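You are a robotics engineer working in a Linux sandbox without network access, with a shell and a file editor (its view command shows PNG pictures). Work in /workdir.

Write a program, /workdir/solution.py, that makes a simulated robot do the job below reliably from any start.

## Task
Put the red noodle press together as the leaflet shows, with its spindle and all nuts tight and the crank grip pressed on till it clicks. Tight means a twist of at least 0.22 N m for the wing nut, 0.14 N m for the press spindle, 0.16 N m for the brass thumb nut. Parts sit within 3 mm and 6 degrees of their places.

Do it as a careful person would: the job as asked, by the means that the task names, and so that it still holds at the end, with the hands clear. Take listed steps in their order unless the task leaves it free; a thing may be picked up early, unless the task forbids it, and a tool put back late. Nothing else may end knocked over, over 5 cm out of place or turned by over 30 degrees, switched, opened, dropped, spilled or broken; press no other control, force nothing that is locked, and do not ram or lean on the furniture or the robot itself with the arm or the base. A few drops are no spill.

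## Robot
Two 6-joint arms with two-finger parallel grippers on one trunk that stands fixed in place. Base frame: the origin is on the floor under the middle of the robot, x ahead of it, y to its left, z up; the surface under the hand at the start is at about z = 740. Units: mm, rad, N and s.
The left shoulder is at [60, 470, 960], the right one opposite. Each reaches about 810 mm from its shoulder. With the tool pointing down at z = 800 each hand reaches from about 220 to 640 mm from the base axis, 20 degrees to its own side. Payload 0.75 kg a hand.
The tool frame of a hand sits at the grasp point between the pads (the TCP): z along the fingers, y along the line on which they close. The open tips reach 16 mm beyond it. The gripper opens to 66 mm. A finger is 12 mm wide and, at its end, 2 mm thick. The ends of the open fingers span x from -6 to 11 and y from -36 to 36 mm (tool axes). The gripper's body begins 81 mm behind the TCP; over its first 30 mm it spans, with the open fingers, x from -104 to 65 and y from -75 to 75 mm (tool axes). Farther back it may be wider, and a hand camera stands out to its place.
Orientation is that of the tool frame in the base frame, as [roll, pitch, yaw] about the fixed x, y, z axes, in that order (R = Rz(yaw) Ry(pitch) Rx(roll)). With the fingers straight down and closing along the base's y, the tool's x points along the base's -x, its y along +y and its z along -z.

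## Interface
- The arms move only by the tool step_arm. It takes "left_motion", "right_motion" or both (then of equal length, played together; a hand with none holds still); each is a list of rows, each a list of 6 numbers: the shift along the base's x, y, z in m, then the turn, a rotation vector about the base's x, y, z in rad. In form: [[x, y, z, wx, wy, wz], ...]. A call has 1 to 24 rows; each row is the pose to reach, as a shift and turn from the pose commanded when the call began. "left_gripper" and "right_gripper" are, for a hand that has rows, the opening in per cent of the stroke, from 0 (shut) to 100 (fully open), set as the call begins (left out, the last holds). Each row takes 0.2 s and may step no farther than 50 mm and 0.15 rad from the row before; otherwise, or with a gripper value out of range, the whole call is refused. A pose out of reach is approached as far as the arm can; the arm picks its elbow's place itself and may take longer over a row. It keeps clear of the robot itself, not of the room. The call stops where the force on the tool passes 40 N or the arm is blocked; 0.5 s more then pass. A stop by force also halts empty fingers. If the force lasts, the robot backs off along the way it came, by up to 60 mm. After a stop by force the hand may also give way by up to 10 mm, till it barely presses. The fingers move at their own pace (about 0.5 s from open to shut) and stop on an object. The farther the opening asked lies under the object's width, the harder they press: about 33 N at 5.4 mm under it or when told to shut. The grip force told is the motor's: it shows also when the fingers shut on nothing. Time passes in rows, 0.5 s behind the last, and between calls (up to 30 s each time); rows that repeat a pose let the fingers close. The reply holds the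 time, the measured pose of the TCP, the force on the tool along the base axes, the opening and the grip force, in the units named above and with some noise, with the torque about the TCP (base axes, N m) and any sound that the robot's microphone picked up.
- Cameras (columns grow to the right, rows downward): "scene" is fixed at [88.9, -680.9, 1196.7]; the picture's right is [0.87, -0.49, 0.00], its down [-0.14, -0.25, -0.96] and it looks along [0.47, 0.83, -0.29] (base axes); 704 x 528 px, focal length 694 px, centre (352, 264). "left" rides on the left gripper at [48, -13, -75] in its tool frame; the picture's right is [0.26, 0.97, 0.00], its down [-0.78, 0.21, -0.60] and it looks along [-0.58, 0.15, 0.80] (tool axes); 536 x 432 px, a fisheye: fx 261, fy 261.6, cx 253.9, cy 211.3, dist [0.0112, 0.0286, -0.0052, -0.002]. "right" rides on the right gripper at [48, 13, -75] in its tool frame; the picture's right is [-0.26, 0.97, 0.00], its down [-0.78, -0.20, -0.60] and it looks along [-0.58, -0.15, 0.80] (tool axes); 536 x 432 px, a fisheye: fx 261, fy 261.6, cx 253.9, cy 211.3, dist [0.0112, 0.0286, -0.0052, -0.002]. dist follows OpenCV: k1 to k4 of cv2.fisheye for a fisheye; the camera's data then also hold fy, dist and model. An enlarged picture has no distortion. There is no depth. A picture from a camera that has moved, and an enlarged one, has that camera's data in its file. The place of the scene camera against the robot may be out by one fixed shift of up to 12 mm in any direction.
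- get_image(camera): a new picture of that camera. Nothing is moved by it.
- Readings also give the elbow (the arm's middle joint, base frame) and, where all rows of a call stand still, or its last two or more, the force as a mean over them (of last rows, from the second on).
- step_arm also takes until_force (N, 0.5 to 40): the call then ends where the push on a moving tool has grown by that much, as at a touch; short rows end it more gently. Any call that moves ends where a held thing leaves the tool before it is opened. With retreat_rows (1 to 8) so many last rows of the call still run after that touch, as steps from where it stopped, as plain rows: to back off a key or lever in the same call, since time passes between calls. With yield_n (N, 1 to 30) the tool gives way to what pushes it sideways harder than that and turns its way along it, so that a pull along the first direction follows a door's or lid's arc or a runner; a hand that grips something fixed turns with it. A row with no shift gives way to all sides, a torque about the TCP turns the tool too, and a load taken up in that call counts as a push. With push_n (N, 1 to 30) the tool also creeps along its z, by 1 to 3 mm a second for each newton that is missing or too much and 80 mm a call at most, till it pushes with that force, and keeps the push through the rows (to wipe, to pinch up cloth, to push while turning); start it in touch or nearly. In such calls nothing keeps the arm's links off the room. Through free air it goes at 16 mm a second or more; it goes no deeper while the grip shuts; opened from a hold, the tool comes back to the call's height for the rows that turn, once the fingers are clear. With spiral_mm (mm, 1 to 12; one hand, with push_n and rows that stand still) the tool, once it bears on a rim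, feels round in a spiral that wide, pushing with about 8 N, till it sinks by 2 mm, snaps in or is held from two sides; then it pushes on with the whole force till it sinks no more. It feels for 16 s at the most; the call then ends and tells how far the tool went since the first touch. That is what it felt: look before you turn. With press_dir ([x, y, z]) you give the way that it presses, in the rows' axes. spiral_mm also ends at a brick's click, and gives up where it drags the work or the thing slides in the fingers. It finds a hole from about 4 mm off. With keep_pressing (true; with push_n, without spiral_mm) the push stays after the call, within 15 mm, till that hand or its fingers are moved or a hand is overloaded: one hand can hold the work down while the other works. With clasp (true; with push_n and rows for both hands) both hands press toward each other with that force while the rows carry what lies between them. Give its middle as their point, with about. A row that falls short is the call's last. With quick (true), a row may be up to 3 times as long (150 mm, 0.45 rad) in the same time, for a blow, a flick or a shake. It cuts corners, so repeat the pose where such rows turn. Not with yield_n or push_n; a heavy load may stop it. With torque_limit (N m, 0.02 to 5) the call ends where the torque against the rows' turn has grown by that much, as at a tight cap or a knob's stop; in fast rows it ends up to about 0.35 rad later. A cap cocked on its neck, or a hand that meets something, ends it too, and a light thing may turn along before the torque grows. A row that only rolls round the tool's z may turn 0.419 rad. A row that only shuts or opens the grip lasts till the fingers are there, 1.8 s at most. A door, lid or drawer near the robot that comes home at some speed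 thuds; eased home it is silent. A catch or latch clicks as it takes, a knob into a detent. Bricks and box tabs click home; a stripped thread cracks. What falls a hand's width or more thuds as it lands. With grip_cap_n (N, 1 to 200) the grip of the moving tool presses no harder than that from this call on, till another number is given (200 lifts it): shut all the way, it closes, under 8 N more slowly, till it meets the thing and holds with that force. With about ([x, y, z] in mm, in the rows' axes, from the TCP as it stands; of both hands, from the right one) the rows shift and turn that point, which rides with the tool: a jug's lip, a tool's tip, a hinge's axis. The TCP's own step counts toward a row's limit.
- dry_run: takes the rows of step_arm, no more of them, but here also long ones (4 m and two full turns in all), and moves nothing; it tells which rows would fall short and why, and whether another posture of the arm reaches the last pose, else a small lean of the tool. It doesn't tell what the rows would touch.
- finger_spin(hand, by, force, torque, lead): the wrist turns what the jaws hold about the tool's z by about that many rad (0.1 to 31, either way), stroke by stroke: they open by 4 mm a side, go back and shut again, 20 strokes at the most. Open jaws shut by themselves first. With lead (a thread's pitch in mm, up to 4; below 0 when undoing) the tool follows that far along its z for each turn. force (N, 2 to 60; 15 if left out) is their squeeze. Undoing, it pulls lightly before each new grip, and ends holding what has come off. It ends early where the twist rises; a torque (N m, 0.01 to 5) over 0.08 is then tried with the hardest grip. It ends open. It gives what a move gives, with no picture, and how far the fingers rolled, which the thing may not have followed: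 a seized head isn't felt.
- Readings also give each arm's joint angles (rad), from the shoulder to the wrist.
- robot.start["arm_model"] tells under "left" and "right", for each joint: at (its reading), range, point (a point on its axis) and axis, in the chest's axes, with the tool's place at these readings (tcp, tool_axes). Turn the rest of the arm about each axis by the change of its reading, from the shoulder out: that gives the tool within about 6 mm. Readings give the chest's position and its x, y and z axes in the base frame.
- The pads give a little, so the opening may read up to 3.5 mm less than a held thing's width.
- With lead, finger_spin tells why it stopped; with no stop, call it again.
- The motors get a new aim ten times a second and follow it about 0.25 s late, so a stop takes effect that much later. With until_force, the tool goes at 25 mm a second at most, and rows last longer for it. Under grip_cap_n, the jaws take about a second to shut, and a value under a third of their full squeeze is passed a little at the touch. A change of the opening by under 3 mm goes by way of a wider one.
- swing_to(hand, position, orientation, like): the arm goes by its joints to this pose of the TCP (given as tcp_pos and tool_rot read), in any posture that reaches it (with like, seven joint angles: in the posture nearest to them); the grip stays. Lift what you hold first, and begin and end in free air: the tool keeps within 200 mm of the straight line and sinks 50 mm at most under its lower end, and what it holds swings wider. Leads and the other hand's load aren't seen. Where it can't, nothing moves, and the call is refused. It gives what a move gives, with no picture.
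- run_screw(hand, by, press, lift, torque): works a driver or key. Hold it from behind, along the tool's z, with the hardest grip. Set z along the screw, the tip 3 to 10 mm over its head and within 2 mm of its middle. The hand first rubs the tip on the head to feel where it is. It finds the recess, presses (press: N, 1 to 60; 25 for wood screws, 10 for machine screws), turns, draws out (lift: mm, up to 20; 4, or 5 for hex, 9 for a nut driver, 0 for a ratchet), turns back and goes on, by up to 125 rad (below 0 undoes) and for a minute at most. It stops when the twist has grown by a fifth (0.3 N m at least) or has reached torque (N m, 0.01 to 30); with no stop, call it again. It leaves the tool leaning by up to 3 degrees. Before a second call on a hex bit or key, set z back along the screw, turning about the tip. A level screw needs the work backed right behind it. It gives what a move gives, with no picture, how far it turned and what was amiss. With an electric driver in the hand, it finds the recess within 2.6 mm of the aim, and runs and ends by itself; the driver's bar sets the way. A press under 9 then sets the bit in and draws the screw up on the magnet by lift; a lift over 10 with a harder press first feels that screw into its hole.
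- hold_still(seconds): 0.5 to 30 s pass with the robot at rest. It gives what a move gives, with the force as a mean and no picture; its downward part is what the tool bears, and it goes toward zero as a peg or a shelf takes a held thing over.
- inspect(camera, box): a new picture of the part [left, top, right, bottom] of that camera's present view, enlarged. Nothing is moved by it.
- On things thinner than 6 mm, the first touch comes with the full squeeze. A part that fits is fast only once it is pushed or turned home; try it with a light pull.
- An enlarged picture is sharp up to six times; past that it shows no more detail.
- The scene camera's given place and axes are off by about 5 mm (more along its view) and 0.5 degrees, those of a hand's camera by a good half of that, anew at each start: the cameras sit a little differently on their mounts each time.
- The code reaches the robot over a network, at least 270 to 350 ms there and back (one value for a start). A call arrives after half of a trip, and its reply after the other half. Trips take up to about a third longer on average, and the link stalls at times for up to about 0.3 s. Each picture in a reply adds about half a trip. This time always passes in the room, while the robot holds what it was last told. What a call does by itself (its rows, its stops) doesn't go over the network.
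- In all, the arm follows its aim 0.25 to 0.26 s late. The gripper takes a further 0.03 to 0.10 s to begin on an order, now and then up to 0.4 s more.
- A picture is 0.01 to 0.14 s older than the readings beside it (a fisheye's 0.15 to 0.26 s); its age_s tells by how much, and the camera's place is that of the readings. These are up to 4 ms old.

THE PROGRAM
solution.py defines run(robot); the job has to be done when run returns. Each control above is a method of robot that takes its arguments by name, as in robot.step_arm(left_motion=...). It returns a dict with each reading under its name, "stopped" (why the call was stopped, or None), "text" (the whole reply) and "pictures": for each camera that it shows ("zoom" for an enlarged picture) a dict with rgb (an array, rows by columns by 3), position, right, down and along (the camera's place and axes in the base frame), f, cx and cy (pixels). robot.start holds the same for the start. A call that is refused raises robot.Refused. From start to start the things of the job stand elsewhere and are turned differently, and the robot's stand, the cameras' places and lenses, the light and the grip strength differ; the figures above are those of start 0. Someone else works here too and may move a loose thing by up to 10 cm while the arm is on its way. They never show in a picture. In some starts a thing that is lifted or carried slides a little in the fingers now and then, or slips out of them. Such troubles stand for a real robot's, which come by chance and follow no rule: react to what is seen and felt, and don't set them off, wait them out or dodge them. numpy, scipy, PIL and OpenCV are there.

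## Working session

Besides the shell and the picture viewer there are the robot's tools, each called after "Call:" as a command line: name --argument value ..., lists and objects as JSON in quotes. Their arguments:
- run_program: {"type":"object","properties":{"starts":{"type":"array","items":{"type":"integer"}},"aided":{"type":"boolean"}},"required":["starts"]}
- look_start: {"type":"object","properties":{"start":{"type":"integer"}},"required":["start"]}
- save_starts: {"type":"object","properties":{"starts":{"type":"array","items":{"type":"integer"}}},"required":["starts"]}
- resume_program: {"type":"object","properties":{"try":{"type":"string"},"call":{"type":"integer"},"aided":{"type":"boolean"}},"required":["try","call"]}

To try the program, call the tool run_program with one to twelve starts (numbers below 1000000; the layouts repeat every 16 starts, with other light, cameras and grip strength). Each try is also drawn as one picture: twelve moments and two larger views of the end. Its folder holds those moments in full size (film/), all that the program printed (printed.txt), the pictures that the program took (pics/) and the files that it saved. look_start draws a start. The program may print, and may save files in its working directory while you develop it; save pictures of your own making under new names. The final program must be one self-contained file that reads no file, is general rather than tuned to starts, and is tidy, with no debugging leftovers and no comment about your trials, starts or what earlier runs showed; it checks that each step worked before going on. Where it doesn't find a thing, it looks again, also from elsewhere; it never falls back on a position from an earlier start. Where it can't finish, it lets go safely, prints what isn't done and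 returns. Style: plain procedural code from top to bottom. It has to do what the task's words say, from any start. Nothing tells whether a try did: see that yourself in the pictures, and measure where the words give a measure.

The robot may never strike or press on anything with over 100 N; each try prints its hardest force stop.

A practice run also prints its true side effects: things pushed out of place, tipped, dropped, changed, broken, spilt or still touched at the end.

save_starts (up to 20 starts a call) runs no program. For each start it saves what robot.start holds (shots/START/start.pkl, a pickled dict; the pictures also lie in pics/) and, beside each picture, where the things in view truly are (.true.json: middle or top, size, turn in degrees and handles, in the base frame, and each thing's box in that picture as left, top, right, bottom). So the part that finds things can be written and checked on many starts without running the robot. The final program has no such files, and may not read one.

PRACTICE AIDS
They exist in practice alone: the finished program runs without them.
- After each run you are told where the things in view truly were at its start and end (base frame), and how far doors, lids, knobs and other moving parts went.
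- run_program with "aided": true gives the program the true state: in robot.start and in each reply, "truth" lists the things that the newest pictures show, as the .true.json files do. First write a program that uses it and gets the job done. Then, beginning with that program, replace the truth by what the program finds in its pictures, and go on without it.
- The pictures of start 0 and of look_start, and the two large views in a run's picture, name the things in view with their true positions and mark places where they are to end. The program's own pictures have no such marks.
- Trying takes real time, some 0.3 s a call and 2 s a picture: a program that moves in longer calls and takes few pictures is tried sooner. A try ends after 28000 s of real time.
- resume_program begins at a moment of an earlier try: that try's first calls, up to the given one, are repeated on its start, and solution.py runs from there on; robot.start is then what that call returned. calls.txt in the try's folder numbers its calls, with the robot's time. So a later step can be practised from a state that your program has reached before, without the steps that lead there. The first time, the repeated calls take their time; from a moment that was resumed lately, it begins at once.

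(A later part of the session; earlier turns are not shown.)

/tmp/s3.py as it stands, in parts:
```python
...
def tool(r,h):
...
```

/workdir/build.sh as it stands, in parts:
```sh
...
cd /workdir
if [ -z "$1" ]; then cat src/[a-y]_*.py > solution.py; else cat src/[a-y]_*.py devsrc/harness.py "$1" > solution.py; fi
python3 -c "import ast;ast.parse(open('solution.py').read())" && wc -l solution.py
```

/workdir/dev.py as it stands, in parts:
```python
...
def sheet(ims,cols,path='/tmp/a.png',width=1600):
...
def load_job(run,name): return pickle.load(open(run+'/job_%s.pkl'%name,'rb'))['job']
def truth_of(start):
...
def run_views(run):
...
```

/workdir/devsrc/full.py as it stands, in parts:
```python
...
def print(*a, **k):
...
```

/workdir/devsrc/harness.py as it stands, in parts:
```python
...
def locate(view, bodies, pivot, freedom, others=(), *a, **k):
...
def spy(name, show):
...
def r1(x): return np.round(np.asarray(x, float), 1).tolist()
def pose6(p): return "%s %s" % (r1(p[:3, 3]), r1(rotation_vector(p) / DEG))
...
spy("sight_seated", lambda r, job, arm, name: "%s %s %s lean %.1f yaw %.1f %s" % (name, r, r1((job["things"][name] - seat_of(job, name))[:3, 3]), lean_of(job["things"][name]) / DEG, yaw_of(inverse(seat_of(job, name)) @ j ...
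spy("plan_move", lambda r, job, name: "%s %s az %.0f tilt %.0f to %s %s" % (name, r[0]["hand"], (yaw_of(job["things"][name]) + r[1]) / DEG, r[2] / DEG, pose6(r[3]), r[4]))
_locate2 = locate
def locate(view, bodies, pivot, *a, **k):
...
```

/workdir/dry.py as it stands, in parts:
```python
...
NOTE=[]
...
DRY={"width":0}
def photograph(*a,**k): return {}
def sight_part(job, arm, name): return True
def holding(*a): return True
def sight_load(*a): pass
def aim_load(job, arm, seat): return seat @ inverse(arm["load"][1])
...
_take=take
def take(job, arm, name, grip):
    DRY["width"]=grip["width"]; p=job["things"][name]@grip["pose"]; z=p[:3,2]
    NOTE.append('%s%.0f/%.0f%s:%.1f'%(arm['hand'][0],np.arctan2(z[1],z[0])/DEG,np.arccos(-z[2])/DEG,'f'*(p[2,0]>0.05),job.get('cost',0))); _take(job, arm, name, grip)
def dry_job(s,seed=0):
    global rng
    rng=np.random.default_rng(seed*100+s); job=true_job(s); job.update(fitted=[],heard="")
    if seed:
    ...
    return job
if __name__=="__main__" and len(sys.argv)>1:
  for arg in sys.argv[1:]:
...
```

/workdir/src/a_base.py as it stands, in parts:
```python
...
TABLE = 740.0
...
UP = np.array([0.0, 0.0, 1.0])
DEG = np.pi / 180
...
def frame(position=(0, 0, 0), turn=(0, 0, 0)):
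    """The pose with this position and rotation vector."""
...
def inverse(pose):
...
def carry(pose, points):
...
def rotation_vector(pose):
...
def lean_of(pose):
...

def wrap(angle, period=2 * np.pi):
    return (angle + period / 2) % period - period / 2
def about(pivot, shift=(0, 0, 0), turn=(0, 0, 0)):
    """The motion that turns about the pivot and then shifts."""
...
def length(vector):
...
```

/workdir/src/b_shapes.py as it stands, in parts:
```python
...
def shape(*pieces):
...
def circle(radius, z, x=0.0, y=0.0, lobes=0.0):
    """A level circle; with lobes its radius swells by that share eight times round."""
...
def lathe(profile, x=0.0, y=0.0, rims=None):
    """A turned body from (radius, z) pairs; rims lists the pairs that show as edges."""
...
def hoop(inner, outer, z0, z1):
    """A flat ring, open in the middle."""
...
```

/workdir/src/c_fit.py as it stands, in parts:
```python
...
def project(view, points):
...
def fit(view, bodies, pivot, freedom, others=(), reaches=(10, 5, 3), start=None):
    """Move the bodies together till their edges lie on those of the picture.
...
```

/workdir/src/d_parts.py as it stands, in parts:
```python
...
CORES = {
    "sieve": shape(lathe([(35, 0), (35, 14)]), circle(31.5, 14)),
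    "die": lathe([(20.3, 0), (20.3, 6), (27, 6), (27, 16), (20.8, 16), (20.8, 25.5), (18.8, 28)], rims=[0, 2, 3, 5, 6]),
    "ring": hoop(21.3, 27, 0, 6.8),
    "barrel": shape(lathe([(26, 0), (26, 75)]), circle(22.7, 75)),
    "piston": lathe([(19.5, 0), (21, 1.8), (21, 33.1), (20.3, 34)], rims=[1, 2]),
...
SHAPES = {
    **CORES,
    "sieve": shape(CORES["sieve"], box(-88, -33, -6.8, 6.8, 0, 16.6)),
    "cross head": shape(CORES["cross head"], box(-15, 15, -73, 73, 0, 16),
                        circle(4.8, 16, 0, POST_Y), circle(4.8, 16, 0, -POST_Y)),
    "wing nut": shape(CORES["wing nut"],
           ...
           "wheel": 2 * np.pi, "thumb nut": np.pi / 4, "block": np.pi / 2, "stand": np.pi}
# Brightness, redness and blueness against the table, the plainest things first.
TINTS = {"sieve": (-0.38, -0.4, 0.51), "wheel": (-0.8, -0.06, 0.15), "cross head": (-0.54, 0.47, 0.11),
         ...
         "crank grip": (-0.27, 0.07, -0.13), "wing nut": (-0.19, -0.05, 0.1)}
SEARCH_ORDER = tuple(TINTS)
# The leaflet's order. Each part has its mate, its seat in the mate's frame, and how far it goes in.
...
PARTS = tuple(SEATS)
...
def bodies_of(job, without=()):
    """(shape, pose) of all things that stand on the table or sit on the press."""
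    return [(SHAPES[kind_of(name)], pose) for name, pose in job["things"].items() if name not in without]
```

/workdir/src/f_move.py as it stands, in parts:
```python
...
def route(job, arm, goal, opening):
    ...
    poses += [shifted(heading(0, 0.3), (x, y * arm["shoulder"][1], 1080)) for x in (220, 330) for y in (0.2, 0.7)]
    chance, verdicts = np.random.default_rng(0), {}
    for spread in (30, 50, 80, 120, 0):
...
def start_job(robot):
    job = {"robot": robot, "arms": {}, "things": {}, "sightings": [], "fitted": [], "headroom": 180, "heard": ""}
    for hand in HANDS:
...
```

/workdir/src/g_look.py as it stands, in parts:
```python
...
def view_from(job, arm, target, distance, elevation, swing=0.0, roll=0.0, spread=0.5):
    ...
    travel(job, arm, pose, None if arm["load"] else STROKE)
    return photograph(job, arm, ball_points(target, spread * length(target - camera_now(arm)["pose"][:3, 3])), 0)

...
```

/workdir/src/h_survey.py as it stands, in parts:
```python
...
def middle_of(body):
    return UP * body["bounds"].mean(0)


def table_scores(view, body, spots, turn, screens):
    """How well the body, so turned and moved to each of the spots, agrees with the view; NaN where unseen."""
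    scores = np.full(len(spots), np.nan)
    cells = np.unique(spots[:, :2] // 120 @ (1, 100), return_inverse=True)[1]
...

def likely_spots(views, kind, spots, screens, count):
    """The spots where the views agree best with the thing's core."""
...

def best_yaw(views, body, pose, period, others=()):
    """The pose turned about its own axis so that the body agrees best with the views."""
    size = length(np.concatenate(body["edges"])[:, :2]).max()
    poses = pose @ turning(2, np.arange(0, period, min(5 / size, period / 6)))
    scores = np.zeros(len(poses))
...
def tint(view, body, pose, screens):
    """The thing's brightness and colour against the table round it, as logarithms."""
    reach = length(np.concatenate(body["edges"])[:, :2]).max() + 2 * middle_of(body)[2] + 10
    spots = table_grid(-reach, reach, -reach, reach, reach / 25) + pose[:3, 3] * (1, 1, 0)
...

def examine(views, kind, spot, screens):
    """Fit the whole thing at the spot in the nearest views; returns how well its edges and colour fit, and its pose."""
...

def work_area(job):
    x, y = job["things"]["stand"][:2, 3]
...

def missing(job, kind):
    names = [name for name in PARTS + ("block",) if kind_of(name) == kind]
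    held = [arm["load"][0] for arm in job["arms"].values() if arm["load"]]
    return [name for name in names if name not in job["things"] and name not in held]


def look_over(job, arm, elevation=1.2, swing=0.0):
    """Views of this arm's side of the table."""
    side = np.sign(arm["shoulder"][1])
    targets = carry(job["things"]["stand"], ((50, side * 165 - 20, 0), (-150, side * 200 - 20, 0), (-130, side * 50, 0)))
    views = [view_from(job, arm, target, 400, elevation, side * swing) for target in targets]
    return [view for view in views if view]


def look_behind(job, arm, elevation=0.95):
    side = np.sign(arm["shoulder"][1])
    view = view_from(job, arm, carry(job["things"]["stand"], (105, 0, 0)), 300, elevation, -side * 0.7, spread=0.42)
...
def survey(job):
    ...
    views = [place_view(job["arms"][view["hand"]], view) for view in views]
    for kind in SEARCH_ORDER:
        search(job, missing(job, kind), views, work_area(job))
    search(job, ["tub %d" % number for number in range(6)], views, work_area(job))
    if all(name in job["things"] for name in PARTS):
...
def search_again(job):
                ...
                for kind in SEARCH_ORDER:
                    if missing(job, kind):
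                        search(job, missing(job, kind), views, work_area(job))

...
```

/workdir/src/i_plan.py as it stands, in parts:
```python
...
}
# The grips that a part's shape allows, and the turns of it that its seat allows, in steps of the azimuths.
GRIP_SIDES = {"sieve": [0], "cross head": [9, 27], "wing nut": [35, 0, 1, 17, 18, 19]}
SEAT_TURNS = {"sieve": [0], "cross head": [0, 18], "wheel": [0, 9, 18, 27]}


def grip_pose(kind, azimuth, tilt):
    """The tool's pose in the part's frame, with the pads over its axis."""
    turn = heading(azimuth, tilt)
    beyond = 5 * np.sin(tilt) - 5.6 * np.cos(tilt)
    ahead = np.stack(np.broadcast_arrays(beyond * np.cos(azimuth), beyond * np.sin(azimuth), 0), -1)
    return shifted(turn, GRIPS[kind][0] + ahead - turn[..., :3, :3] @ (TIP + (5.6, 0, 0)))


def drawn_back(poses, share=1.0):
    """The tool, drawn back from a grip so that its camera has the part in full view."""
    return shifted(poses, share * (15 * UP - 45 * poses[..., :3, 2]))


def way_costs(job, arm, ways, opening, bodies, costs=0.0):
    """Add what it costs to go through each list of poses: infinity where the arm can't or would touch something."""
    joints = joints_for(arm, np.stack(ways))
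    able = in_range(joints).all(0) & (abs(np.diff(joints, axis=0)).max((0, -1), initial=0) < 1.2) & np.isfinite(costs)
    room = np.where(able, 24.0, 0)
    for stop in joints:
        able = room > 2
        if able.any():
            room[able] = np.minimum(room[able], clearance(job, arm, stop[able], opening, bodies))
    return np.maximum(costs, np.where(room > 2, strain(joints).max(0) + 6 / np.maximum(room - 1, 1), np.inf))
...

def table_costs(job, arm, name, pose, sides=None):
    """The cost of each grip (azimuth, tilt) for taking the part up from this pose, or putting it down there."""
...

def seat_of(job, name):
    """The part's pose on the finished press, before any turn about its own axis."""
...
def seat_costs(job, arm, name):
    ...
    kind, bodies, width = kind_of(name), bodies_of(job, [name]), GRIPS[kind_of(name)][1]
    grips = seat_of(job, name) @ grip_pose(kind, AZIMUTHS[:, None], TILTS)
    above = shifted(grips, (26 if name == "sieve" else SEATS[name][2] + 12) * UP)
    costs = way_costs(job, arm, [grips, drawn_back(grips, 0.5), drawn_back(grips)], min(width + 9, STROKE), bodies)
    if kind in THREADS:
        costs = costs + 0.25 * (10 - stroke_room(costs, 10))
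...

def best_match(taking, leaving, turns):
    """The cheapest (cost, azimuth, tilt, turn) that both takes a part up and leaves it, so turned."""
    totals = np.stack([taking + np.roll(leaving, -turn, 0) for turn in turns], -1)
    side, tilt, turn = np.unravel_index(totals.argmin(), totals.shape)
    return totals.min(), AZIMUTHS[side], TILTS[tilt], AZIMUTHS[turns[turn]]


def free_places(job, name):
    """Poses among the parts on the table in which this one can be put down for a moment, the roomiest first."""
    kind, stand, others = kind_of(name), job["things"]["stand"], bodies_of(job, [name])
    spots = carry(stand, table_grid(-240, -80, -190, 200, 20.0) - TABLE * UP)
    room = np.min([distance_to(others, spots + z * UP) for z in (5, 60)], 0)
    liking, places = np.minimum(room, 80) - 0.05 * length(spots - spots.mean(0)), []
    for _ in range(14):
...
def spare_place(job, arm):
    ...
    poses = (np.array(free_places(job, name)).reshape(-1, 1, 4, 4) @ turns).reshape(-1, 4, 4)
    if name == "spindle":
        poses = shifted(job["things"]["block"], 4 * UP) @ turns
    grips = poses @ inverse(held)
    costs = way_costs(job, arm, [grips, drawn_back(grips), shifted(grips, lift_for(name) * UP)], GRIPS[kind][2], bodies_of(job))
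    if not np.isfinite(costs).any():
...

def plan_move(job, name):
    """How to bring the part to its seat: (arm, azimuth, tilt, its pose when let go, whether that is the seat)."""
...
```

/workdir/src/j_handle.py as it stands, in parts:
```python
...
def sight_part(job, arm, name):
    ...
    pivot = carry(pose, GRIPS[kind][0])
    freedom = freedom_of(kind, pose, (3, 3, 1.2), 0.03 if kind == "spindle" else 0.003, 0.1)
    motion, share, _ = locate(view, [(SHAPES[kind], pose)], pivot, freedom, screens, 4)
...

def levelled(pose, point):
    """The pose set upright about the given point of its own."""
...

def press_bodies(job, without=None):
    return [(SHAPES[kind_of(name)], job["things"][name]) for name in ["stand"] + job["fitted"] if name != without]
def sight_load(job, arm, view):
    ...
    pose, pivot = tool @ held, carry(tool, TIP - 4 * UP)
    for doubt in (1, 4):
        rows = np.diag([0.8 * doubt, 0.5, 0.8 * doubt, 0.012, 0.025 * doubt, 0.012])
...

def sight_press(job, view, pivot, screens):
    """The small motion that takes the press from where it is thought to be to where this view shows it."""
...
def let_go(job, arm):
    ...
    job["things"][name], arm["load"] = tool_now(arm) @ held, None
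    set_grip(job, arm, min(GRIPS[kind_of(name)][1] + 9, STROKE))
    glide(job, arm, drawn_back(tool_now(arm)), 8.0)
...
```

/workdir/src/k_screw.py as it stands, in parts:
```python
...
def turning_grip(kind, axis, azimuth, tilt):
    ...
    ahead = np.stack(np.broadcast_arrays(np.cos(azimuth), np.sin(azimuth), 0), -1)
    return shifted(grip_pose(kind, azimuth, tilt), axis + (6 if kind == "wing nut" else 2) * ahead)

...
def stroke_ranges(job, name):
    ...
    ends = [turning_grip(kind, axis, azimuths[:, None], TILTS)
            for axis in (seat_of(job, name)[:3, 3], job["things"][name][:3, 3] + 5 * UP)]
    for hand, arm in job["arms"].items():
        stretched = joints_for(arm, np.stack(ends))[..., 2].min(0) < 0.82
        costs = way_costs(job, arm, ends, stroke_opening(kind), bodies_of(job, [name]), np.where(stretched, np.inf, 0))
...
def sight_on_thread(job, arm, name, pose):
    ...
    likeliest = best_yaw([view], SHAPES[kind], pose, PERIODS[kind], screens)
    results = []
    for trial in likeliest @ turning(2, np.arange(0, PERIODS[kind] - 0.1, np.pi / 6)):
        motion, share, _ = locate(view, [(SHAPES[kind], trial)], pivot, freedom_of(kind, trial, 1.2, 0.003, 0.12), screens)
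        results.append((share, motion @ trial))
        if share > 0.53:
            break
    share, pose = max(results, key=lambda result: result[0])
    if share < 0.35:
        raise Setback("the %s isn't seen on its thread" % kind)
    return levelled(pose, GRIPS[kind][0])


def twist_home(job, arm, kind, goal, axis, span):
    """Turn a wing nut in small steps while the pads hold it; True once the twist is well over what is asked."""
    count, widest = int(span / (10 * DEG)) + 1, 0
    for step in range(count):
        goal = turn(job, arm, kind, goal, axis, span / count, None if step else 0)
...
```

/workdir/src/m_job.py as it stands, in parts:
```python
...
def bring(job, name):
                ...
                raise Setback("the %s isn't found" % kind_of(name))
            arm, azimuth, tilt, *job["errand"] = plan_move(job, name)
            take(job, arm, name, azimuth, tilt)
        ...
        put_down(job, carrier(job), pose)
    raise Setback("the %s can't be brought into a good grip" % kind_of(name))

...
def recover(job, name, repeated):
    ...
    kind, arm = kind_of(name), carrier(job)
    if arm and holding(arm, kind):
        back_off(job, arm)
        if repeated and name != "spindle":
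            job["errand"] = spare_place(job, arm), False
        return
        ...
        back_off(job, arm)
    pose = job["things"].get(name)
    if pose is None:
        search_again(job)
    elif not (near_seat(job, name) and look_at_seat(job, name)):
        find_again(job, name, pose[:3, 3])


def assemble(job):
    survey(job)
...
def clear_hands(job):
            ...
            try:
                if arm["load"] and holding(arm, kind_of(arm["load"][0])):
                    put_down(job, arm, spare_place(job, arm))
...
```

View /tmp/a.png

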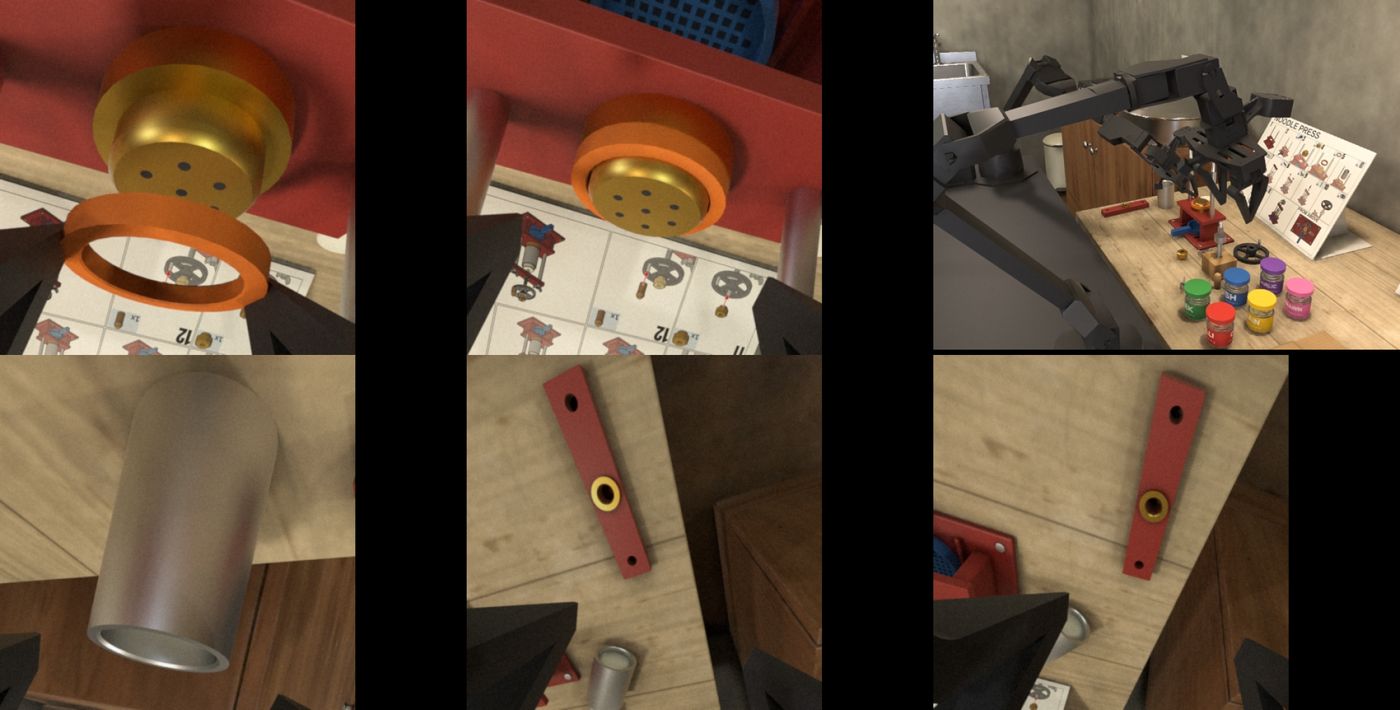

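```bash
cd /workdir; python3 - <<'E'
def sub(path, old, new):
    s=open(path).read(); assert s.count(old)==1,(path,old,s.count(old)); open(path,'w').write(s.replace(old,new))
def cut(path, a, b, new):
    s=open(path).read(); i=s.index(a); j=s.index(b,i) if b else len(s); open(path,'w').write(s[:i]+new+s[j:])
i='src/i_plan.py'
cut(i,'# The grips that a part','def drawn_back','''# The grips that a part's shape allows, and the turns of it that its seat allows, in steps of the azimuths.
GRIP_SIDES = {"sieve": [0, 18], "cross head": [9, 27], "wing nut": [35, 0, 1, 17, 18, 19]}
SEAT_TURNS = {"sieve": [0], "cross head": [0, 18], "wheel": [0, 9, 18, 27]}
# Tilts and pinches that serve only to move a part out of an awkward place, or to stand it up.
ANY_TILTS = np.r_[-140:-60:10, -63, -55, -48, -42, -35, -28, -20, -10, TILTS / DEG, 70:141:10] * DEG
PINCHES = {
    "sieve": [((x, 0, 3), 13.6, 32, [0, 18]) for x in (-80, -50)],
    "cross head": [((0, y, 3), 30, 46, [9, 27]) for y in (-35, 35)],
    "wing nut": [((0, 0, 11), 38, 54, [8, 9, 10, 26, 27, 28])],
    "wheel": [((-41.5 * np.cos(a), -41.5 * np.sin(a), 2), 7, 22, [(side + 9) % 36, (side + 27) % 36])
              for side, a in enumerate(AZIMUTHS) if side % 9 in (3, 6)],
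}


def main_pinch(kind):
    return GRIPS[kind][:3] + (GRIP_SIDES.get(kind, list(range(36))),)


def grip_pose(spot, azimuth, tilt):
    """The tool's pose in the part's frame, with the pads over the spot."""
    turn, side = heading(azimuth, tilt), np.where(tilt < 0, -1, 1)
    beyond = 5 * np.sin(tilt) - 5.6 * side * np.cos(tilt)
    ahead = np.stack(np.broadcast_arrays(beyond * np.cos(azimuth), beyond * np.sin(azimuth), 0), -1)
    return shifted(turn, spot + ahead - turn[..., :3, :3] @ TIP - 5.6 * side[..., None] * turn[..., :3, 0])


''')
cut(i,'def table_costs','def seat_of','''def table_costs(job, arm, name, pose, pinch, tilts=TILTS):
    """The cost of each grip (azimuth, tilt) for taking the part up from this pose, or putting it down there."""
    (spot, width, opening, sides), others = pinch, bodies_of(job, [name])
    grips = pose @ grip_pose(spot, AZIMUTHS[sides, None], tilts)
    costs = np.full((36, len(tilts)), np.inf)
    costs[sides] = np.where((abs(grips[..., 2, 1]) < 0.2) & (grips[..., 2, 2] < -0.4), 0, np.inf)
    costs[sides] = way_costs(job, arm, [drawn_back(grips, share) for share in (0, 0.3, 0.6, 1)], opening,
                             others + [(SHAPES[kind_of(name)], pose)], costs[sides])
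    costs[sides] = way_costs(job, arm, [shifted(grips, lift_for(name) * UP)], width, others, costs[sides])
    return costs


''')
sub(i,'grips = seat_of(job, name) @ grip_pose(kind, AZIMUTHS[:, None], TILTS)','grips = seat_of(job, name) @ grip_pose(GRIPS[kind][0], AZIMUTHS[:, None], TILTS)')
sub(i,'''    costs = way_costs(job, arm, [grips, drawn_back(grips, 0.5), drawn_back(grips)], min(width + 9, STROKE), bodies)
''','''    sight = (above[..., None, :3, :] @ np.array([(x, 0, z, 1) for x in (0, 30) for z in (-30, -45, -60, -75)])[..., None])
    costs = np.where(distance_to(bodies, sight[..., 0], 20.0).min(-1) > 14, 0, np.inf)
    costs = way_costs(job, arm, [grips, drawn_back(grips, 0.5), drawn_back(grips)], min(width + 9, STROKE), bodies, costs)
''')
cut(i,'def best_match','def free_places','''def best_match(taking, leaving, turns):
    """The cheapest (cost, azimuth's index, tilt's index, turn) that both takes a part up and leaves it, so turned."""
    totals = np.stack([taking + np.roll(leaving, -turn, 0) for turn in turns], -1)
    side, tilt, turn = np.unravel_index(totals.argmin(), totals.shape)
    return totals.min(), side, tilt, AZIMUTHS[turns[turn]]


''')
sub(i,'''    kind, stand, others = kind_of(name), job["things"]["stand"], bodies_of(job, [name])
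''','''    kind, stand, others = kind_of(name), job["things"]["stand"], bodies_of(job, [name])
    if name == "spindle":
        return [shifted(job["things"]["block"], 4 * UP)]
''')
sub(i,'''    if name == "spindle":
        poses = shifted(job["things"]["block"], 4 * UP) @ turns
''','')
sub(i,'''lift_for(name) * UP)], GRIPS[kind][2], bodies_of(job))''','''lift_for(name) * UP)], arm["pinch"][2], bodies_of(job))''')
cut(i,'def plan_move',None,'''def best_move(job, name, start, end, pinch, tilts, turns, leaving=None):
    """The cheapest way to move the part between two poses with one grip."""
    moves = []
    for hand, arm in job["arms"].items():
        taking = table_costs(job, arm, name, start, pinch, tilts)
        if np.isfinite(taking).any():
            cost, side, tilt, turn = best_match(
                taking, leaving[hand] if leaving else table_costs(job, arm, name, end, pinch, tilts) + 0.5 * abs(tilts), turns)
            moves.append({"cost": cost, "arm": arm, "pinch": pinch, "grip": grip_pose(pinch[0], AZIMUTHS[side], tilts[tilt]),
                          "pose": end @ turning(2, turn), "final": bool(leaving)})
    return min(moves + [{"cost": np.inf}], key=lambda move: move["cost"])


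def plan_move(job, name):
    """The next move toward the part's seat: straight there, or to a place where a better grip can be had."""
    kind, pose, seat = kind_of(name), job["things"][name], seat_of(job, name)
    leaving = {hand: seat_costs(job, arm, name) for hand, arm in job["arms"].items()}
    stops, onward = free_places(job, name), {}
    turns = [0] if name == "sieve" else [0, 18] if kind in GRIP_SIDES else range(36)

    def to_seat(start):
        return best_move(job, name, start, seat, main_pinch(kind), TILTS, SEAT_TURNS.get(kind, range(36)), leaving)

    best = to_seat(pose)
    for pinch, tilts in [(main_pinch(kind), TILTS)] + [(pinch, ANY_TILTS) for pinch in [main_pinch(kind)] + PINCHES.get(kind, [])]:
        least = min(table_costs(job, arm, name, pose, pinch, tilts).min() for arm in job["arms"].values())
        least += np.min(list(leaving.values())) + 3
        for index, stop in enumerate(stops):
            if best["cost"] <= least:
                break
            if index not in onward:
                onward[index] = to_seat(stop)["cost"] + 1.5
            if onward[index] < best["cost"]:
                move = best_move(job, name, pose, stop, pinch, tilts, turns)
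                best = min(best, {**move, "cost": move["cost"] + onward[index]}, key=lambda move: move["cost"])
        if best["cost"] < 9:
            break
    return best
''')
j='src/j_handle.py'
cut(j,'def holding','def levelled','''def holding(arm):
    return -5 < arm["opening"] - arm["pinch"][1] < 3


''')
cut(j,'def take(','def press_bodies','''def standing(pose):
    return lean_of(pose) < 25 * DEG


def take(job, name, move):
    """Pick the part up with the grip of this move."""
    kind, arm, (spot, _, opening, _) = kind_of(name), move["arm"], move["pinch"]

    def grip_on(pose):
        return (levelled(pose, spot) if standing(pose) else pose) @ move["grip"]

    travel(job, arm, drawn_back(grip_on(job["things"][name])), opening)
    if not sight_part(job, arm, name):
        raise Setback("the %s was no longer where it had been" % kind)
    goal, arm["pinch"] = grip_on(job["things"][name]), move["pinch"]
    glide(job, arm, drawn_back(goal, 0.3), 8.0)
    glide(job, arm, drawn_back(goal, 0.12), 4.0)
    settle(job, arm, goal, 0.9)
    held = inverse(tool_now(arm)) @ job["things"][name]
    set_grip(job, arm, 0)
    if not holding(arm):
        raise Setback("the fingers closed to %.0f mm on the %s" % (arm["opening"], kind))
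    held[1, 3] -= carry(held, spot)[1]
    del job["things"][name]
    arm["load"] = (name, held)
    glide(job, arm, shifted(goal, lift_for(name) * UP), 8.0)


''')
sub(j,'0.03 if kind == "spindle" else 0.003, 0.1)','0.03 if kind == "spindle" or lean_of(pose) > 0.03 else 0.003, 0.1)')
sub(j,'set_grip(job, arm, min(GRIPS[kind_of(name)][1] + 9, STROKE))','set_grip(job, arm, arm["pinch"][1] + 9)')
cut(j,'    for doubt in (1, 4):','def sight_press','''    results = []
    for doubt in (1, 4):
        rows = np.diag([0.8 * doubt, 0.5, 0.8 * doubt, 0.012, 0.025 * doubt, 0.012])
        freedom = np.c_[rows[:, :3] @ tool[:3, :3].T, rows[:, 3:] @ tool[:3, :3].T]
        if kind in ("wing nut", "spindle", "wheel", "thumb nut"):
            freedom = np.r_[freedom, [np.r_[0, 0, 0, 0.05 * pose[:3, 2]]]]
        results.append(locate(view, [(SHAPES[kind], pose)], pivot, freedom, view["fingers"] + press_bodies(job)))
        if results[0][1] > 0.55:
            break
    motion, share, _ = max(results, key=lambda result: result[1])
    if share < 0.33:
        raise Setback("the %s isn't seen in the fingers" % kind)
    arm["load"] = (name, inverse(tool) @ motion @ pose)


''')
sub('src/k_screw.py','shifted(grip_pose(kind, azimuth, tilt),','shifted(grip_pose(GRIPS[kind][0], azimuth, tilt),')
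m='src/m_job.py'
cut(m,'            arm, azimuth, tilt, *job','    raise Setback("the %s can','''            job["move"] = plan_move(job, name)
            if np.isinf(job["move"]["cost"]):
                raise Setback("no grip can bring the %s to its seat" % kind_of(name))
            take(job, name, job["move"])
        if job["move"]["final"]:
            return carrier(job), job["move"]["pose"]
        put_down(job, carrier(job), job["move"]["pose"])
''')
sub(m,'if arm and holding(arm, kind):','if arm and holding(arm):')
sub(m,'''        if repeated and name != "spindle":
            job["errand"] = spare_place(job, arm), False''','''        if repeated:
            job["move"].update(pose=spare_place(job, arm), final=False)''')
sub(m,'holding(arm, kind_of(arm["load"][0]))','holding(arm)')
cut('dry.py','def take(job, arm, name, grip)','def dry_job','''def take(job, name, move):
    DRY["width"]=move["pinch"][1]; p=job["things"][name]@move["grip"]; z=p[:3,2]
    NOTE.append('%s%.0f/%.0f%s:%.1f'%(move['arm']['hand'][0],np.arctan2(z[1],z[0])/DEG,np.arccos(-z[2])/DEG,'f'*int(p[2,0]>0.05),move['cost'])); _take(job, name, move)
''')
s=open('devsrc/harness.py').read().split('\n')
s=[l if not l.startswith('spy("plan_move"') else '''spy("plan_move", lambda r, job, name: "%s cost %.1f" % (name, r["cost"]) + (" %s z%s to %s %s" % (r["arm"]["hand"], r1((job["things"][name] @ r["grip"])[:3, 2]), pose6(r["pose"]), r["final"]) if "arm" in r else ""))''' for l in s]
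open('devsrc/harness.py','w').write('\n'.join(s))
E
export OMP_NUM_THREADS=1; (timeout 280 python3 dry.py 15 12 5 13 > /tmp/d1.txt 2>&1 &  timeout 280 python3 dry.py 1 6 4 3 8 > /tmp/d2.txt 2>&1; wait); cat /tmp/d1.txt /tmp/d2.txt
```

```text
15 11s  |whl FAIL no grip can bring 
12 12s  |wi2 l146/20:2.4 l140 RANGE(glide) RANGE(travel) |spe l-90/35:1.0 l140 RANGE(glide) RANGE(travel) |tht l54/35:1.4 l140 RANGE(glide) RANGE(travel)
5 8s  |sie FAIL no grip can bring  |wi2 FAIL no grip can bring  |tht FAIL no grip can bring 
13 10s 
1 10s 
6 9s  |crp FAIL no grip can bring 
4 17s 
3 13s  |pin FAIL no grip can bring  |wi1 FAIL no grip can bring 
8 7s  |wi1 FAIL no grip can bring 
```

```bash
cd /workdir; cat > plan_view.py <<'E'
exec(open('/workdir/dry.py').read().split('if __name__')[0])
def top(job,marks=()):
    im=np.full((520,430,3),255,np.uint8); f=lambda p:(int((430-p[1]+job['things']['stand'][1,3]-160)*0.8),int((720-p[0])*0.9))
    for n,p in job['things'].items():
        for q in carry(p,np.concatenate(SHAPES[kind_of(n)]['edges'])[::2,:3]): cv2.circle(im,f(q),0,(0,0,0),-1)
        cv2.putText(im,n[:3],f(p[:3,3]),0,0.4,(0,0,255),1)
    for q in marks: cv2.circle(im,f(q),2,(0,160,0),-1)
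    return im
if __name__=="__main__":
    ims=[]
    for s in map(int,sys.argv[1:]):
        im=top(dry_job(s)); cv2.putText(im,str(s),(5,20),0,0.7,(255,0,0),2); ims.append(im[30:,:])
    sheet(ims,4,width=1500)
E
python3 plan_view.py 5 0 2 3 7 8 9 15; grep -h sieve -A12 shots/5/pics/000_scene.true.json | head -0; python3 -c "
exec(open('/workdir/dev.py').read()); print(truth_of(5)['sieve'])"
```

```text
[{'name': 'blue catch sieve', 'centre': [343.0, 90.0, 748.0], 'size': [70.0, 123.0, 17.0], 'yaw': -16.0, 'tilt': 0, 'foot_top_z': [740.0, 757.0], 'box': [152, 49, 241, 116]}]
```

View /tmp/a.png

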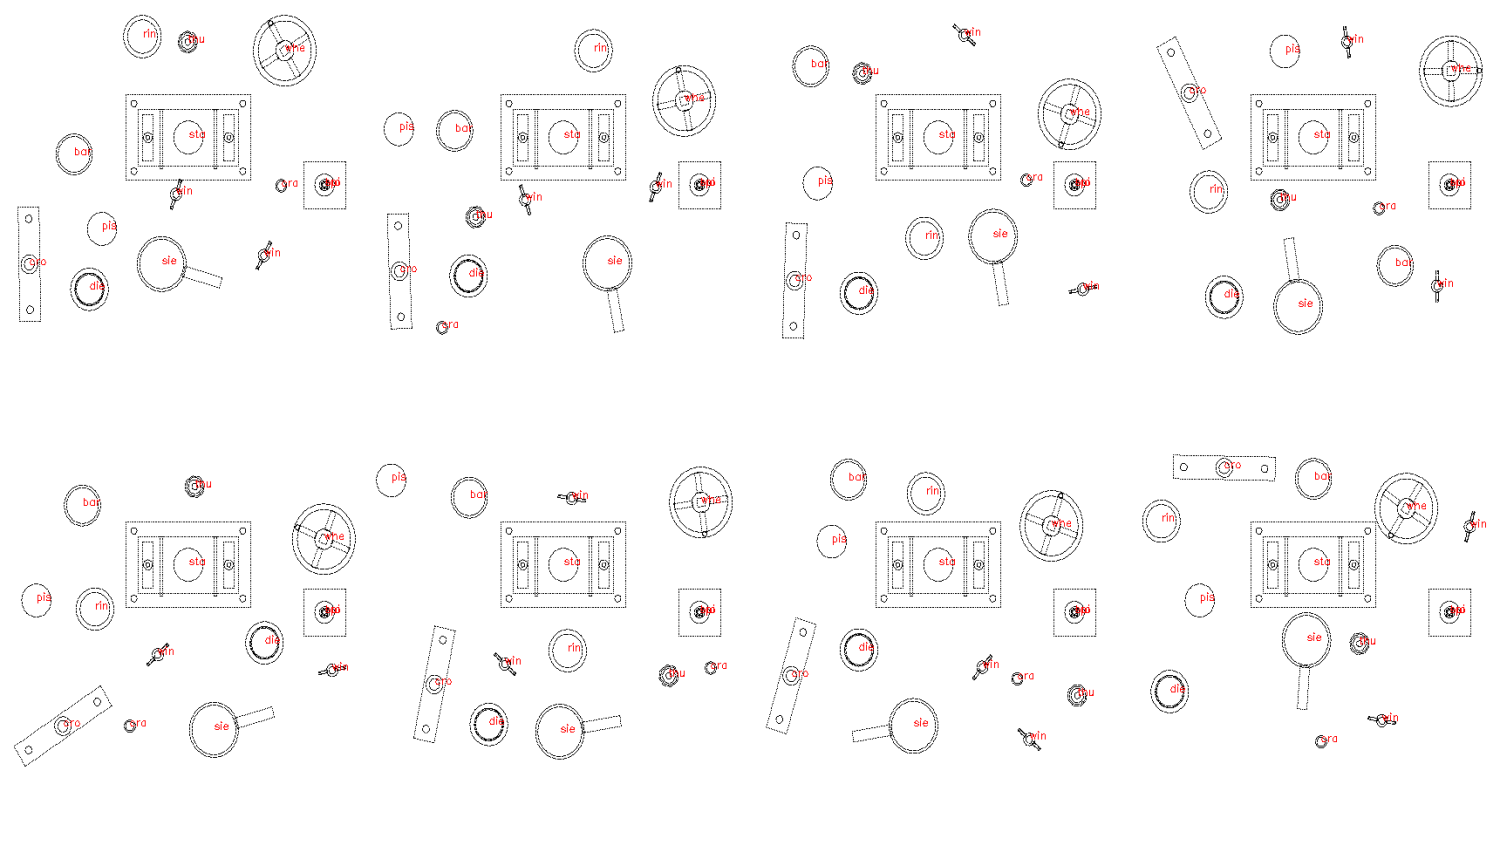

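```bash
cd /workdir
cat > /tmp/v.py <<'E'
exec(open('/workdir/dev.py').read())
V=run_views('/workdir/runs/022_start46'); ims=[]; c=np.array([558,172,766.])
for k,v in V.items():
    if k>121 and k<330:
        u=project(v,c); d=c-v['pose'][:3,3]; s=v['f']/length(d)*55
        if in_sight(v,c[None],[])[0]:
            x,y=u; M=np.array([[110/s,0,110-x*110/s],[0,110/s,110-y*110/s]]); im=cv2.warpAffine(v['rgb'][:,:,::-1].copy(),M,(220,220),flags=cv2.INTER_CUBIC)
            cv2.putText(im,'%d az%.0f'%(k,np.arctan2(d[1],d[0])/DEG),(3,14),0,0.5,(255,255,0),1); ims.append(im)
sheet(ims[:14],7)
E
python3 /tmp/v.py
```

```text
(no output)
```

View /tmp/a.png

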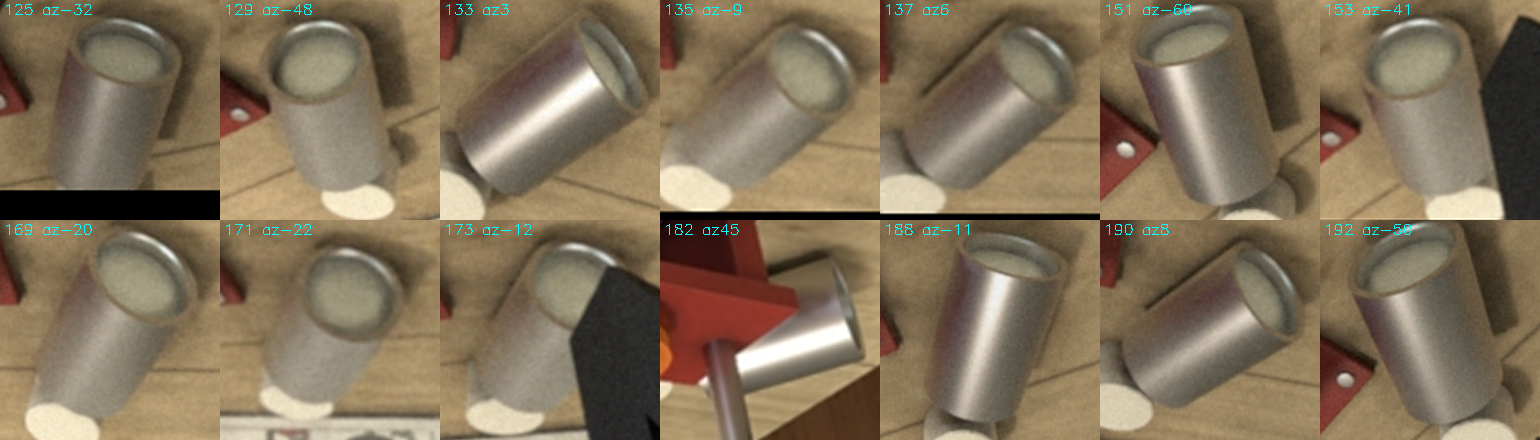

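```bash
cd /workdir; cat > edit.py <<'E'
def sub(path, old, new):
    path='/workdir/'+path; s=open(path).read(); assert s.count(old)==1,(path,old,s.count(old)); open(path,'w').write(s.replace(old,new))
def cut(path, a, b, new):
    path='/workdir/'+path; s=open(path).read(); i=s.index(a); j=s.index(b,i+1) if b else len(s); open(path,'w').write(s[:i]+new+s[j:])
E
python3 - <<'E'
from edit import *
d='src/d_parts.py'
sub(d,'''    "cross head": shape(CORES["cross head"], box''','''    "barrel": shape(hoop(22.7, 26, 0, 75), circle(22.5, 6.5), circle(22.5, 55), {"solids": lathe([(22, 6.5), (22, 55)])["solids"]}),
    "cross head": shape(CORES["cross head"], box''')
sub(d,'''# Brightness, redness''','''# How a fallen part lies: the point of its axis over its spot, that point's height, and the axis' rise.
FALLEN = {"barrel": (37.5, 26, 0), "piston": (17, 21, 0), "wing nut": (10, 8, 0), "spindle": (67, 12, 6 * DEG),
          "thumb nut": (12, 13.2, 0), "crank grip": (18, 8.6, 2 * DEG)}
# Brightness, redness''')
sub('src/a_base.py','''def wrap(''','''def standing(pose):
    return lean_of(pose) < 25 * DEG


def wrap(''')
cut('src/j_handle.py','def standing','def take(','')
h='src/h_survey.py'
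sub(h,'''    return UP * body["bounds"].mean(0)
''','''    return UP * body["bounds"].mean(0)


def radius_of(body):
    return length(np.concatenate(body["edges"])[:, :2]).max()
''')
sub(h,'size = length(np.concatenate(body["edges"])[:, :2]).max()\n    poses = pose @ turning(2, np.arange(0, period, min(5 / size, period / 6)))','poses = pose @ turning(2, np.arange(0, period, min(5 / radius_of(body), period / 6)))')
sub(h,'reach = length(np.concatenate(body["edges"])[:, :2]).max() + 2','reach = radius_of(body) + 2')
cut(h,'def likely_spots','def best_yaw','''def lying(kind, yaws):
    """The poses of a fallen part over the origin, with its top toward the yaws."""
    middle, height, rise = FALLEN[kind]
    return turning(2, yaws) @ frame(height * UP, (0, np.pi / 2 - rise, 0)) @ frame(-middle * UP, np.pi / 2 * UP)


def likely_poses(views, body, turns, spots, screens, count):
    """The spots, each with one of the turns, where the views agree best with the body."""
    scores = np.array([[table_scores(view, body, spots, turn, screens) for view in views] for turn in turns])
    scores = np.nansum(scores, 1) / (np.isfinite(scores).sum(1) + 0.7)
    best, found = scores.max(0), []
    while len(found) < count and best.max() > 0.17:
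        index = best.argmax()
        found.append(shifted(turns[scores[:, index].argmax()], spots[index]))
        best[length(spots - spots[index]) < 20] = 0
    return found


''')
cut(h,'def examine','def work_area','''def best_views(views, kind, pose, screens):
    marks = carry(pose, np.concatenate(CORES[kind]["edges"])[::12, :3])
    worth = [in_sight(view, marks, screens).mean() ** 3 * view["f"] / length((pose - view["pose"])[:3, 3]) for view in views]
    return [views[index] for index in np.argsort(worth)[::-1][:3] if worth[index] > 0.3 * max(worth)]


def judge(views, kind, pose, pivot, freedom, screens):
    """Fit the thing in each view; returns how well its edges and colour fit, and its mean pose."""
    shares, tints, changes = [], [], []
    for view in views:
        motion, share, _ = fit(view, [(SHAPES[kind], pose)], pivot, freedom, screens + view["fingers"], (9, 5, 3))
        shares.append(share)
        tints.append(tint(view, SHAPES[kind], motion @ pose, screens))
        changes.append(np.r_[(carry(motion, pivot) - pivot) * (1, 1, 0), rotation_vector(motion)])
    stain = length((np.mean(tints, 0) - TINTS[kind]) * (0.3, 1, 1)) if kind in TINTS else 0
    return ((np.mean(shares) + max(shares)) / 2 - max(stain - 0.13, 0),
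            about(pivot, *np.split(np.average(changes, 0, np.array(shares) ** 4 + 1e-9), 2)) @ pose)


def examine(views, kind, pose, screens):
    """Fit the whole thing in the nearest views; returns how well it fits there, and its pose."""
    views, freedom = best_views(views, kind, pose, screens), np.diag([2.5, 2.5, 1.5, 0, 0, 0.08])[[0, 1, 2, 5]]
    if not views:
        return 0.0, pose
    if standing(pose):
        if kind in PERIODS:
            pose = best_yaw(views[:2], SHAPES[kind], pose, PERIODS[kind] / (4 if kind == "wheel" else 1), screens)
        quality, pose = judge(views, kind, pose, pose[:3, 3], freedom, screens)
        return quality, pin_side(views, pose) if kind == "wheel" else pose
    pivot, results = carry(pose, FALLEN[kind][0] * UP), []
    freedom = np.r_[freedom, [np.r_[0, 0, 0, pose[:3, 2] * 0.25 * (kind in PERIODS)]]]
    for end in (0, np.pi):
        _, trial = judge(views, kind, about(pivot, turn=end * UP) @ pose, pivot, freedom, screens)
        results.append(judge(views, kind, trial, pivot, freedom, screens))
    return max(results, key=lambda result: result[0])


def search(job, names, views, spots, fallen=False):
    """Look for these things, all of one kind, among the free spots; those found are entered in the job."""
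    kind, names, screens = kind_of(names[0]), list(names), press_bodies(job)
    spots = spots[distance_to(bodies_of(job), spots + 4 * UP) > 7]
    turns = turning(2, np.arange(0, 90, 18 if kind == "block" else 90) * DEG)
    poses = likely_poses(views, CORES[kind], turns, spots, screens, 4 + 3 * len(names)) if kind != "spindle" else []
    if kind == "spindle" and "block" in job["things"]:
        poses = [shifted(job["things"]["block"], 4 * UP)]
    if fallen and kind in FALLEN:
        turns = lying(kind, np.arange(0, np.pi * (1 if kind in ("barrel", "piston") else 2), min(9 / FALLEN[kind][0], 0.35)))
        poses += likely_poses(views, SHAPES[kind], turns, spots, screens, 5)
    for quality, pose in sorted([examine(views, kind, pose, screens) for pose in poses], key=lambda result: -result[0]):
        middle = carry(pose, middle_of(SHAPES[kind]))
        if names and quality > (0.3 if kind == "spindle" else 0.45) and distance_to(bodies_of(job), middle[None])[0] > 5:
            job["things"][names.pop(0)] = pose


''')
cut(h,'def missing','def look_over','''def missing(job, kind):
    names = [name for name in PARTS + ("block",) if kind_of(name) == kind]
    held = [arm["load"][0] for arm in job["arms"].values() if arm["load"]]
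    return [name for name in names if name not in job["things"] and name not in held]


def search_missing(job, views, fallen=None):
    """Search the views for all that is missing; one kind may have fallen over."""
    for kind in sorted(SEARCH_ORDER, key=lambda kind: kind == fallen):
        if missing(job, kind):
            search(job, missing(job, kind), views, work_area(job), kind == fallen)
    if fallen != "spindle" and missing(job, "spindle") and "block" in job["things"]:
        job["things"]["spindle"] = shifted(job["things"]["block"], 4 * UP)


''')
cut(h,'''    for kind in SEARCH_ORDER:
        search(job, missing(job, kind), views, work_area(job))
    search(job, ["tub''',None,'''    search_missing(job, views)
    search(job, ["tub %d" % number for number in range(6)], views, work_area(job))
    search_again(job, PARTS)


def search_again(job, wanted, fallen=None):
    """Look from other sides till the wanted parts are found."""
    job["headroom"] = 180
    for elevation, swing in ((1.05, 0.6), (1.0, -0.5), (0.8, 0.2)):
        for arm in job["arms"].values():
            if any(name in missing(job, kind_of(name)) for name in wanted):
                search_missing(job, look_behind(job, arm, elevation - 0.1) + look_over(job, arm, elevation, swing), fallen)
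    job["headroom"] = 40


def look_round(job, arm, spot, distance=330, spread=0.5):
    """Views of a spot on the table from up to three sides."""
    views = [view_from(job, arm, spot * (1, 1, 0) + TABLE * UP, distance, elevation, swing, spread=spread)
             for elevation, swing in ((1.2, 0.0), (0.95, 0.6), (0.95, -0.6))]
    return [view for view in views if view]


def find_again(job, name):
    """Survey the loose things anew, since this part, last known near some spot, has moved or fallen."""
    kind, known, views = kind_of(name), dict(job["things"]), []
    job["headroom"] = 180
    for arm in sorted(job["arms"].values(), key=lambda arm: arm is not job["last arm"]):
        if name in known and not views:
            views += look_round(job, arm, known[name][:3, 3])
        views += look_over(job, arm, 1.15, job["chance"].uniform(-0.3, 0.5))
    for other in PARTS + ("block",):
        if other not in job["fitted"]:
            job["things"].pop(other, None)
    search_missing(job, views, kind)
    for other, pose in known.items():
        if kind_of(other) != kind:
            job["things"].setdefault(other, pose)
    search_again(job, [name], kind)
    if name in job["things"] and not standing(job["things"][name]):
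        spot = carry(job["things"][name], FALLEN[kind][0] * UP)
        views = look_round(job, min(job["arms"].values(), key=lambda arm: length(arm["shoulder"] - spot)), spot, 220, 0.35)
        job["things"][name] = examine(views, kind, job["things"][name], press_bodies(job))[1]


''')
sub(d,'SEARCH_ORDER = tuple(TINTS)','SEARCH_ORDER = tuple(TINTS) + ("spindle",)')
sub(h,'''        if missing(job, kind):
            search(job, missing(job, kind), views, work_area(job), kind == fallen)''','''        if missing(job, kind) and (kind != "spindle" or kind == fallen):
            search(job, missing(job, kind), views, work_area(job), kind == fallen)''')
cut('src/j_handle.py','def press_bodies','def sight_load','')
sub(d,'''not in without]
''','''not in without]


def press_bodies(job, without=None):
    return [(SHAPES[kind_of(name)], job["things"][name]) for name in ["stand"] + job["fitted"] if name != without]
''')
sub('src/f_move.py','"headroom": 180, "heard": ""}','"headroom": 180, "heard": "",\n           "chance": np.random.default_rng(0)}')
sub('src/f_move.py','chance, verdicts = np.random.default_rng(0), {}','chance, verdicts = job["chance"], {}')
sub('src/g_look.py','''    return photograph(job, arm, ball_points(target, spread * length(target - camera_now(arm)["pose"][:3, 3])), 0)''',
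'''    view = photograph(job, arm, ball_points(target, spread * length(target - camera_now(arm)["pose"][:3, 3])), 0)
    if arm["load"]:
        view["fingers"].append((SHAPES[kind_of(arm["load"][0])], tool_now(arm) @ arm["load"][1]))
    return view''')
m='src/m_job.py'
cut(m,'    pose = job["things"].get(name)\n    if pose is None','def assemble','''    if not (near_seat(job, name) and look_at_seat(job, name)):
        find_again(job, name)


''')
sub('src/k_screw.py','''job["things"][name][:3, 3] + 5 * UP)]
''','''job["things"][name][:3, 3] + 5 * UP)]
    ends.append(drawn_back(ends[1]))
''')
sub('dry.py','job.update(fitted=[],heard="")','job.update(fitted=[],heard="",chance=np.random.default_rng(0))')
E
cat > /tmp/v.py <<'E'
exec(open('/workdir/dev.py').read())
V=run_views('/workdir/runs/022_start46'); job=load_job('/workdir/runs/022_start46','ring')
views=[v for k,v in V.items() if 121<k<=137]; print([v['call'] for v in views])
for n in PARTS[3:]+('block',): job['things'].pop(n)
_ex=examine
def examine(views,kind,pose,screens):
    r=_ex(views,kind,pose,screens)
    if kind=='barrel': print('  ',round(r[0],2),carry(r[1],37.5*UP).round(),r[1][:3,2])
    return r
t=time.time(); search_missing(job,views,'barrel'); print(time.time()-t,{k:p[:3,3].round().tolist() for k,p in job['things'].items() if k in('barrel','piston')})
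p=job['things']['barrel']; piv=carry(p,37.5*UP); fr=np.diag([2.5, 2.5, 1.5, 0, 0, 0.08])[[0, 1, 2, 5]]
for k in (125,129,133,135,151,153,169,188,190):
    print(k,[round(judge([V[k]],'barrel',about(piv,turn=e*UP)@p,piv,fr,[])[0],2) for e in (0,np.pi)],end=' ')
E
OMP_NUM_THREADS=1 python3 /tmp/v.py
```

```text
[125, 127, 129, 131, 133, 135, 137]
   0.0 [ 605. -326.  778.] [0. 0. 1.]
   0.31 [ 606. -173.  778.] [0. 0. 1.]
   0.0 [ 613. -346.  778.] [0. 0. 1.]
   0.0 [ 593. -286.  778.] [0. 0. 1.]
   0.35 [ 639. -255.  778.] [0. 0. 1.]
   0.24 [ 581. -254.  778.] [0. 0. 1.]
   0.11 [ 645. -274.  778.] [0. 0. 1.]
   0.54 [556. 172. 766.] [-0.83  0.55  0.  ]
   0.64 [ 638. -257.  766.] [0.89 0.46 0.  ]
   0.27 [ 651. -247.  766.] [0.87 0.5  0.  ]
   0.0 [ 669. -310.  766.] [0.89 0.46 0.  ]
   0.65 [ 652. -284.  766.] [0.89 0.46 0.  ]
29.333892345428467 {'piston': [625.0, 132.0, 740.0], 'barrel': [619.0, -301.0, 766.0]}
125 [np.float64(0.0), np.float64(0.0)] 129 [np.float64(0.49), np.float64(0.45)] 133 [np.float64(0.0), np.float64(0.0)] 135 [np.float64(0.0), np.float64(0.0)] 151 [np.float64(0.0), np.float64(0.0)] 153 [np.float64(0.0), np.float64(0.0)] 169 [np.float64(0.0), np.float64(0.0)] 188 [np.float64(0.0), np.float64(0.0)] 190 [np.float64(0.0), np.float64(0.0)] 
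```

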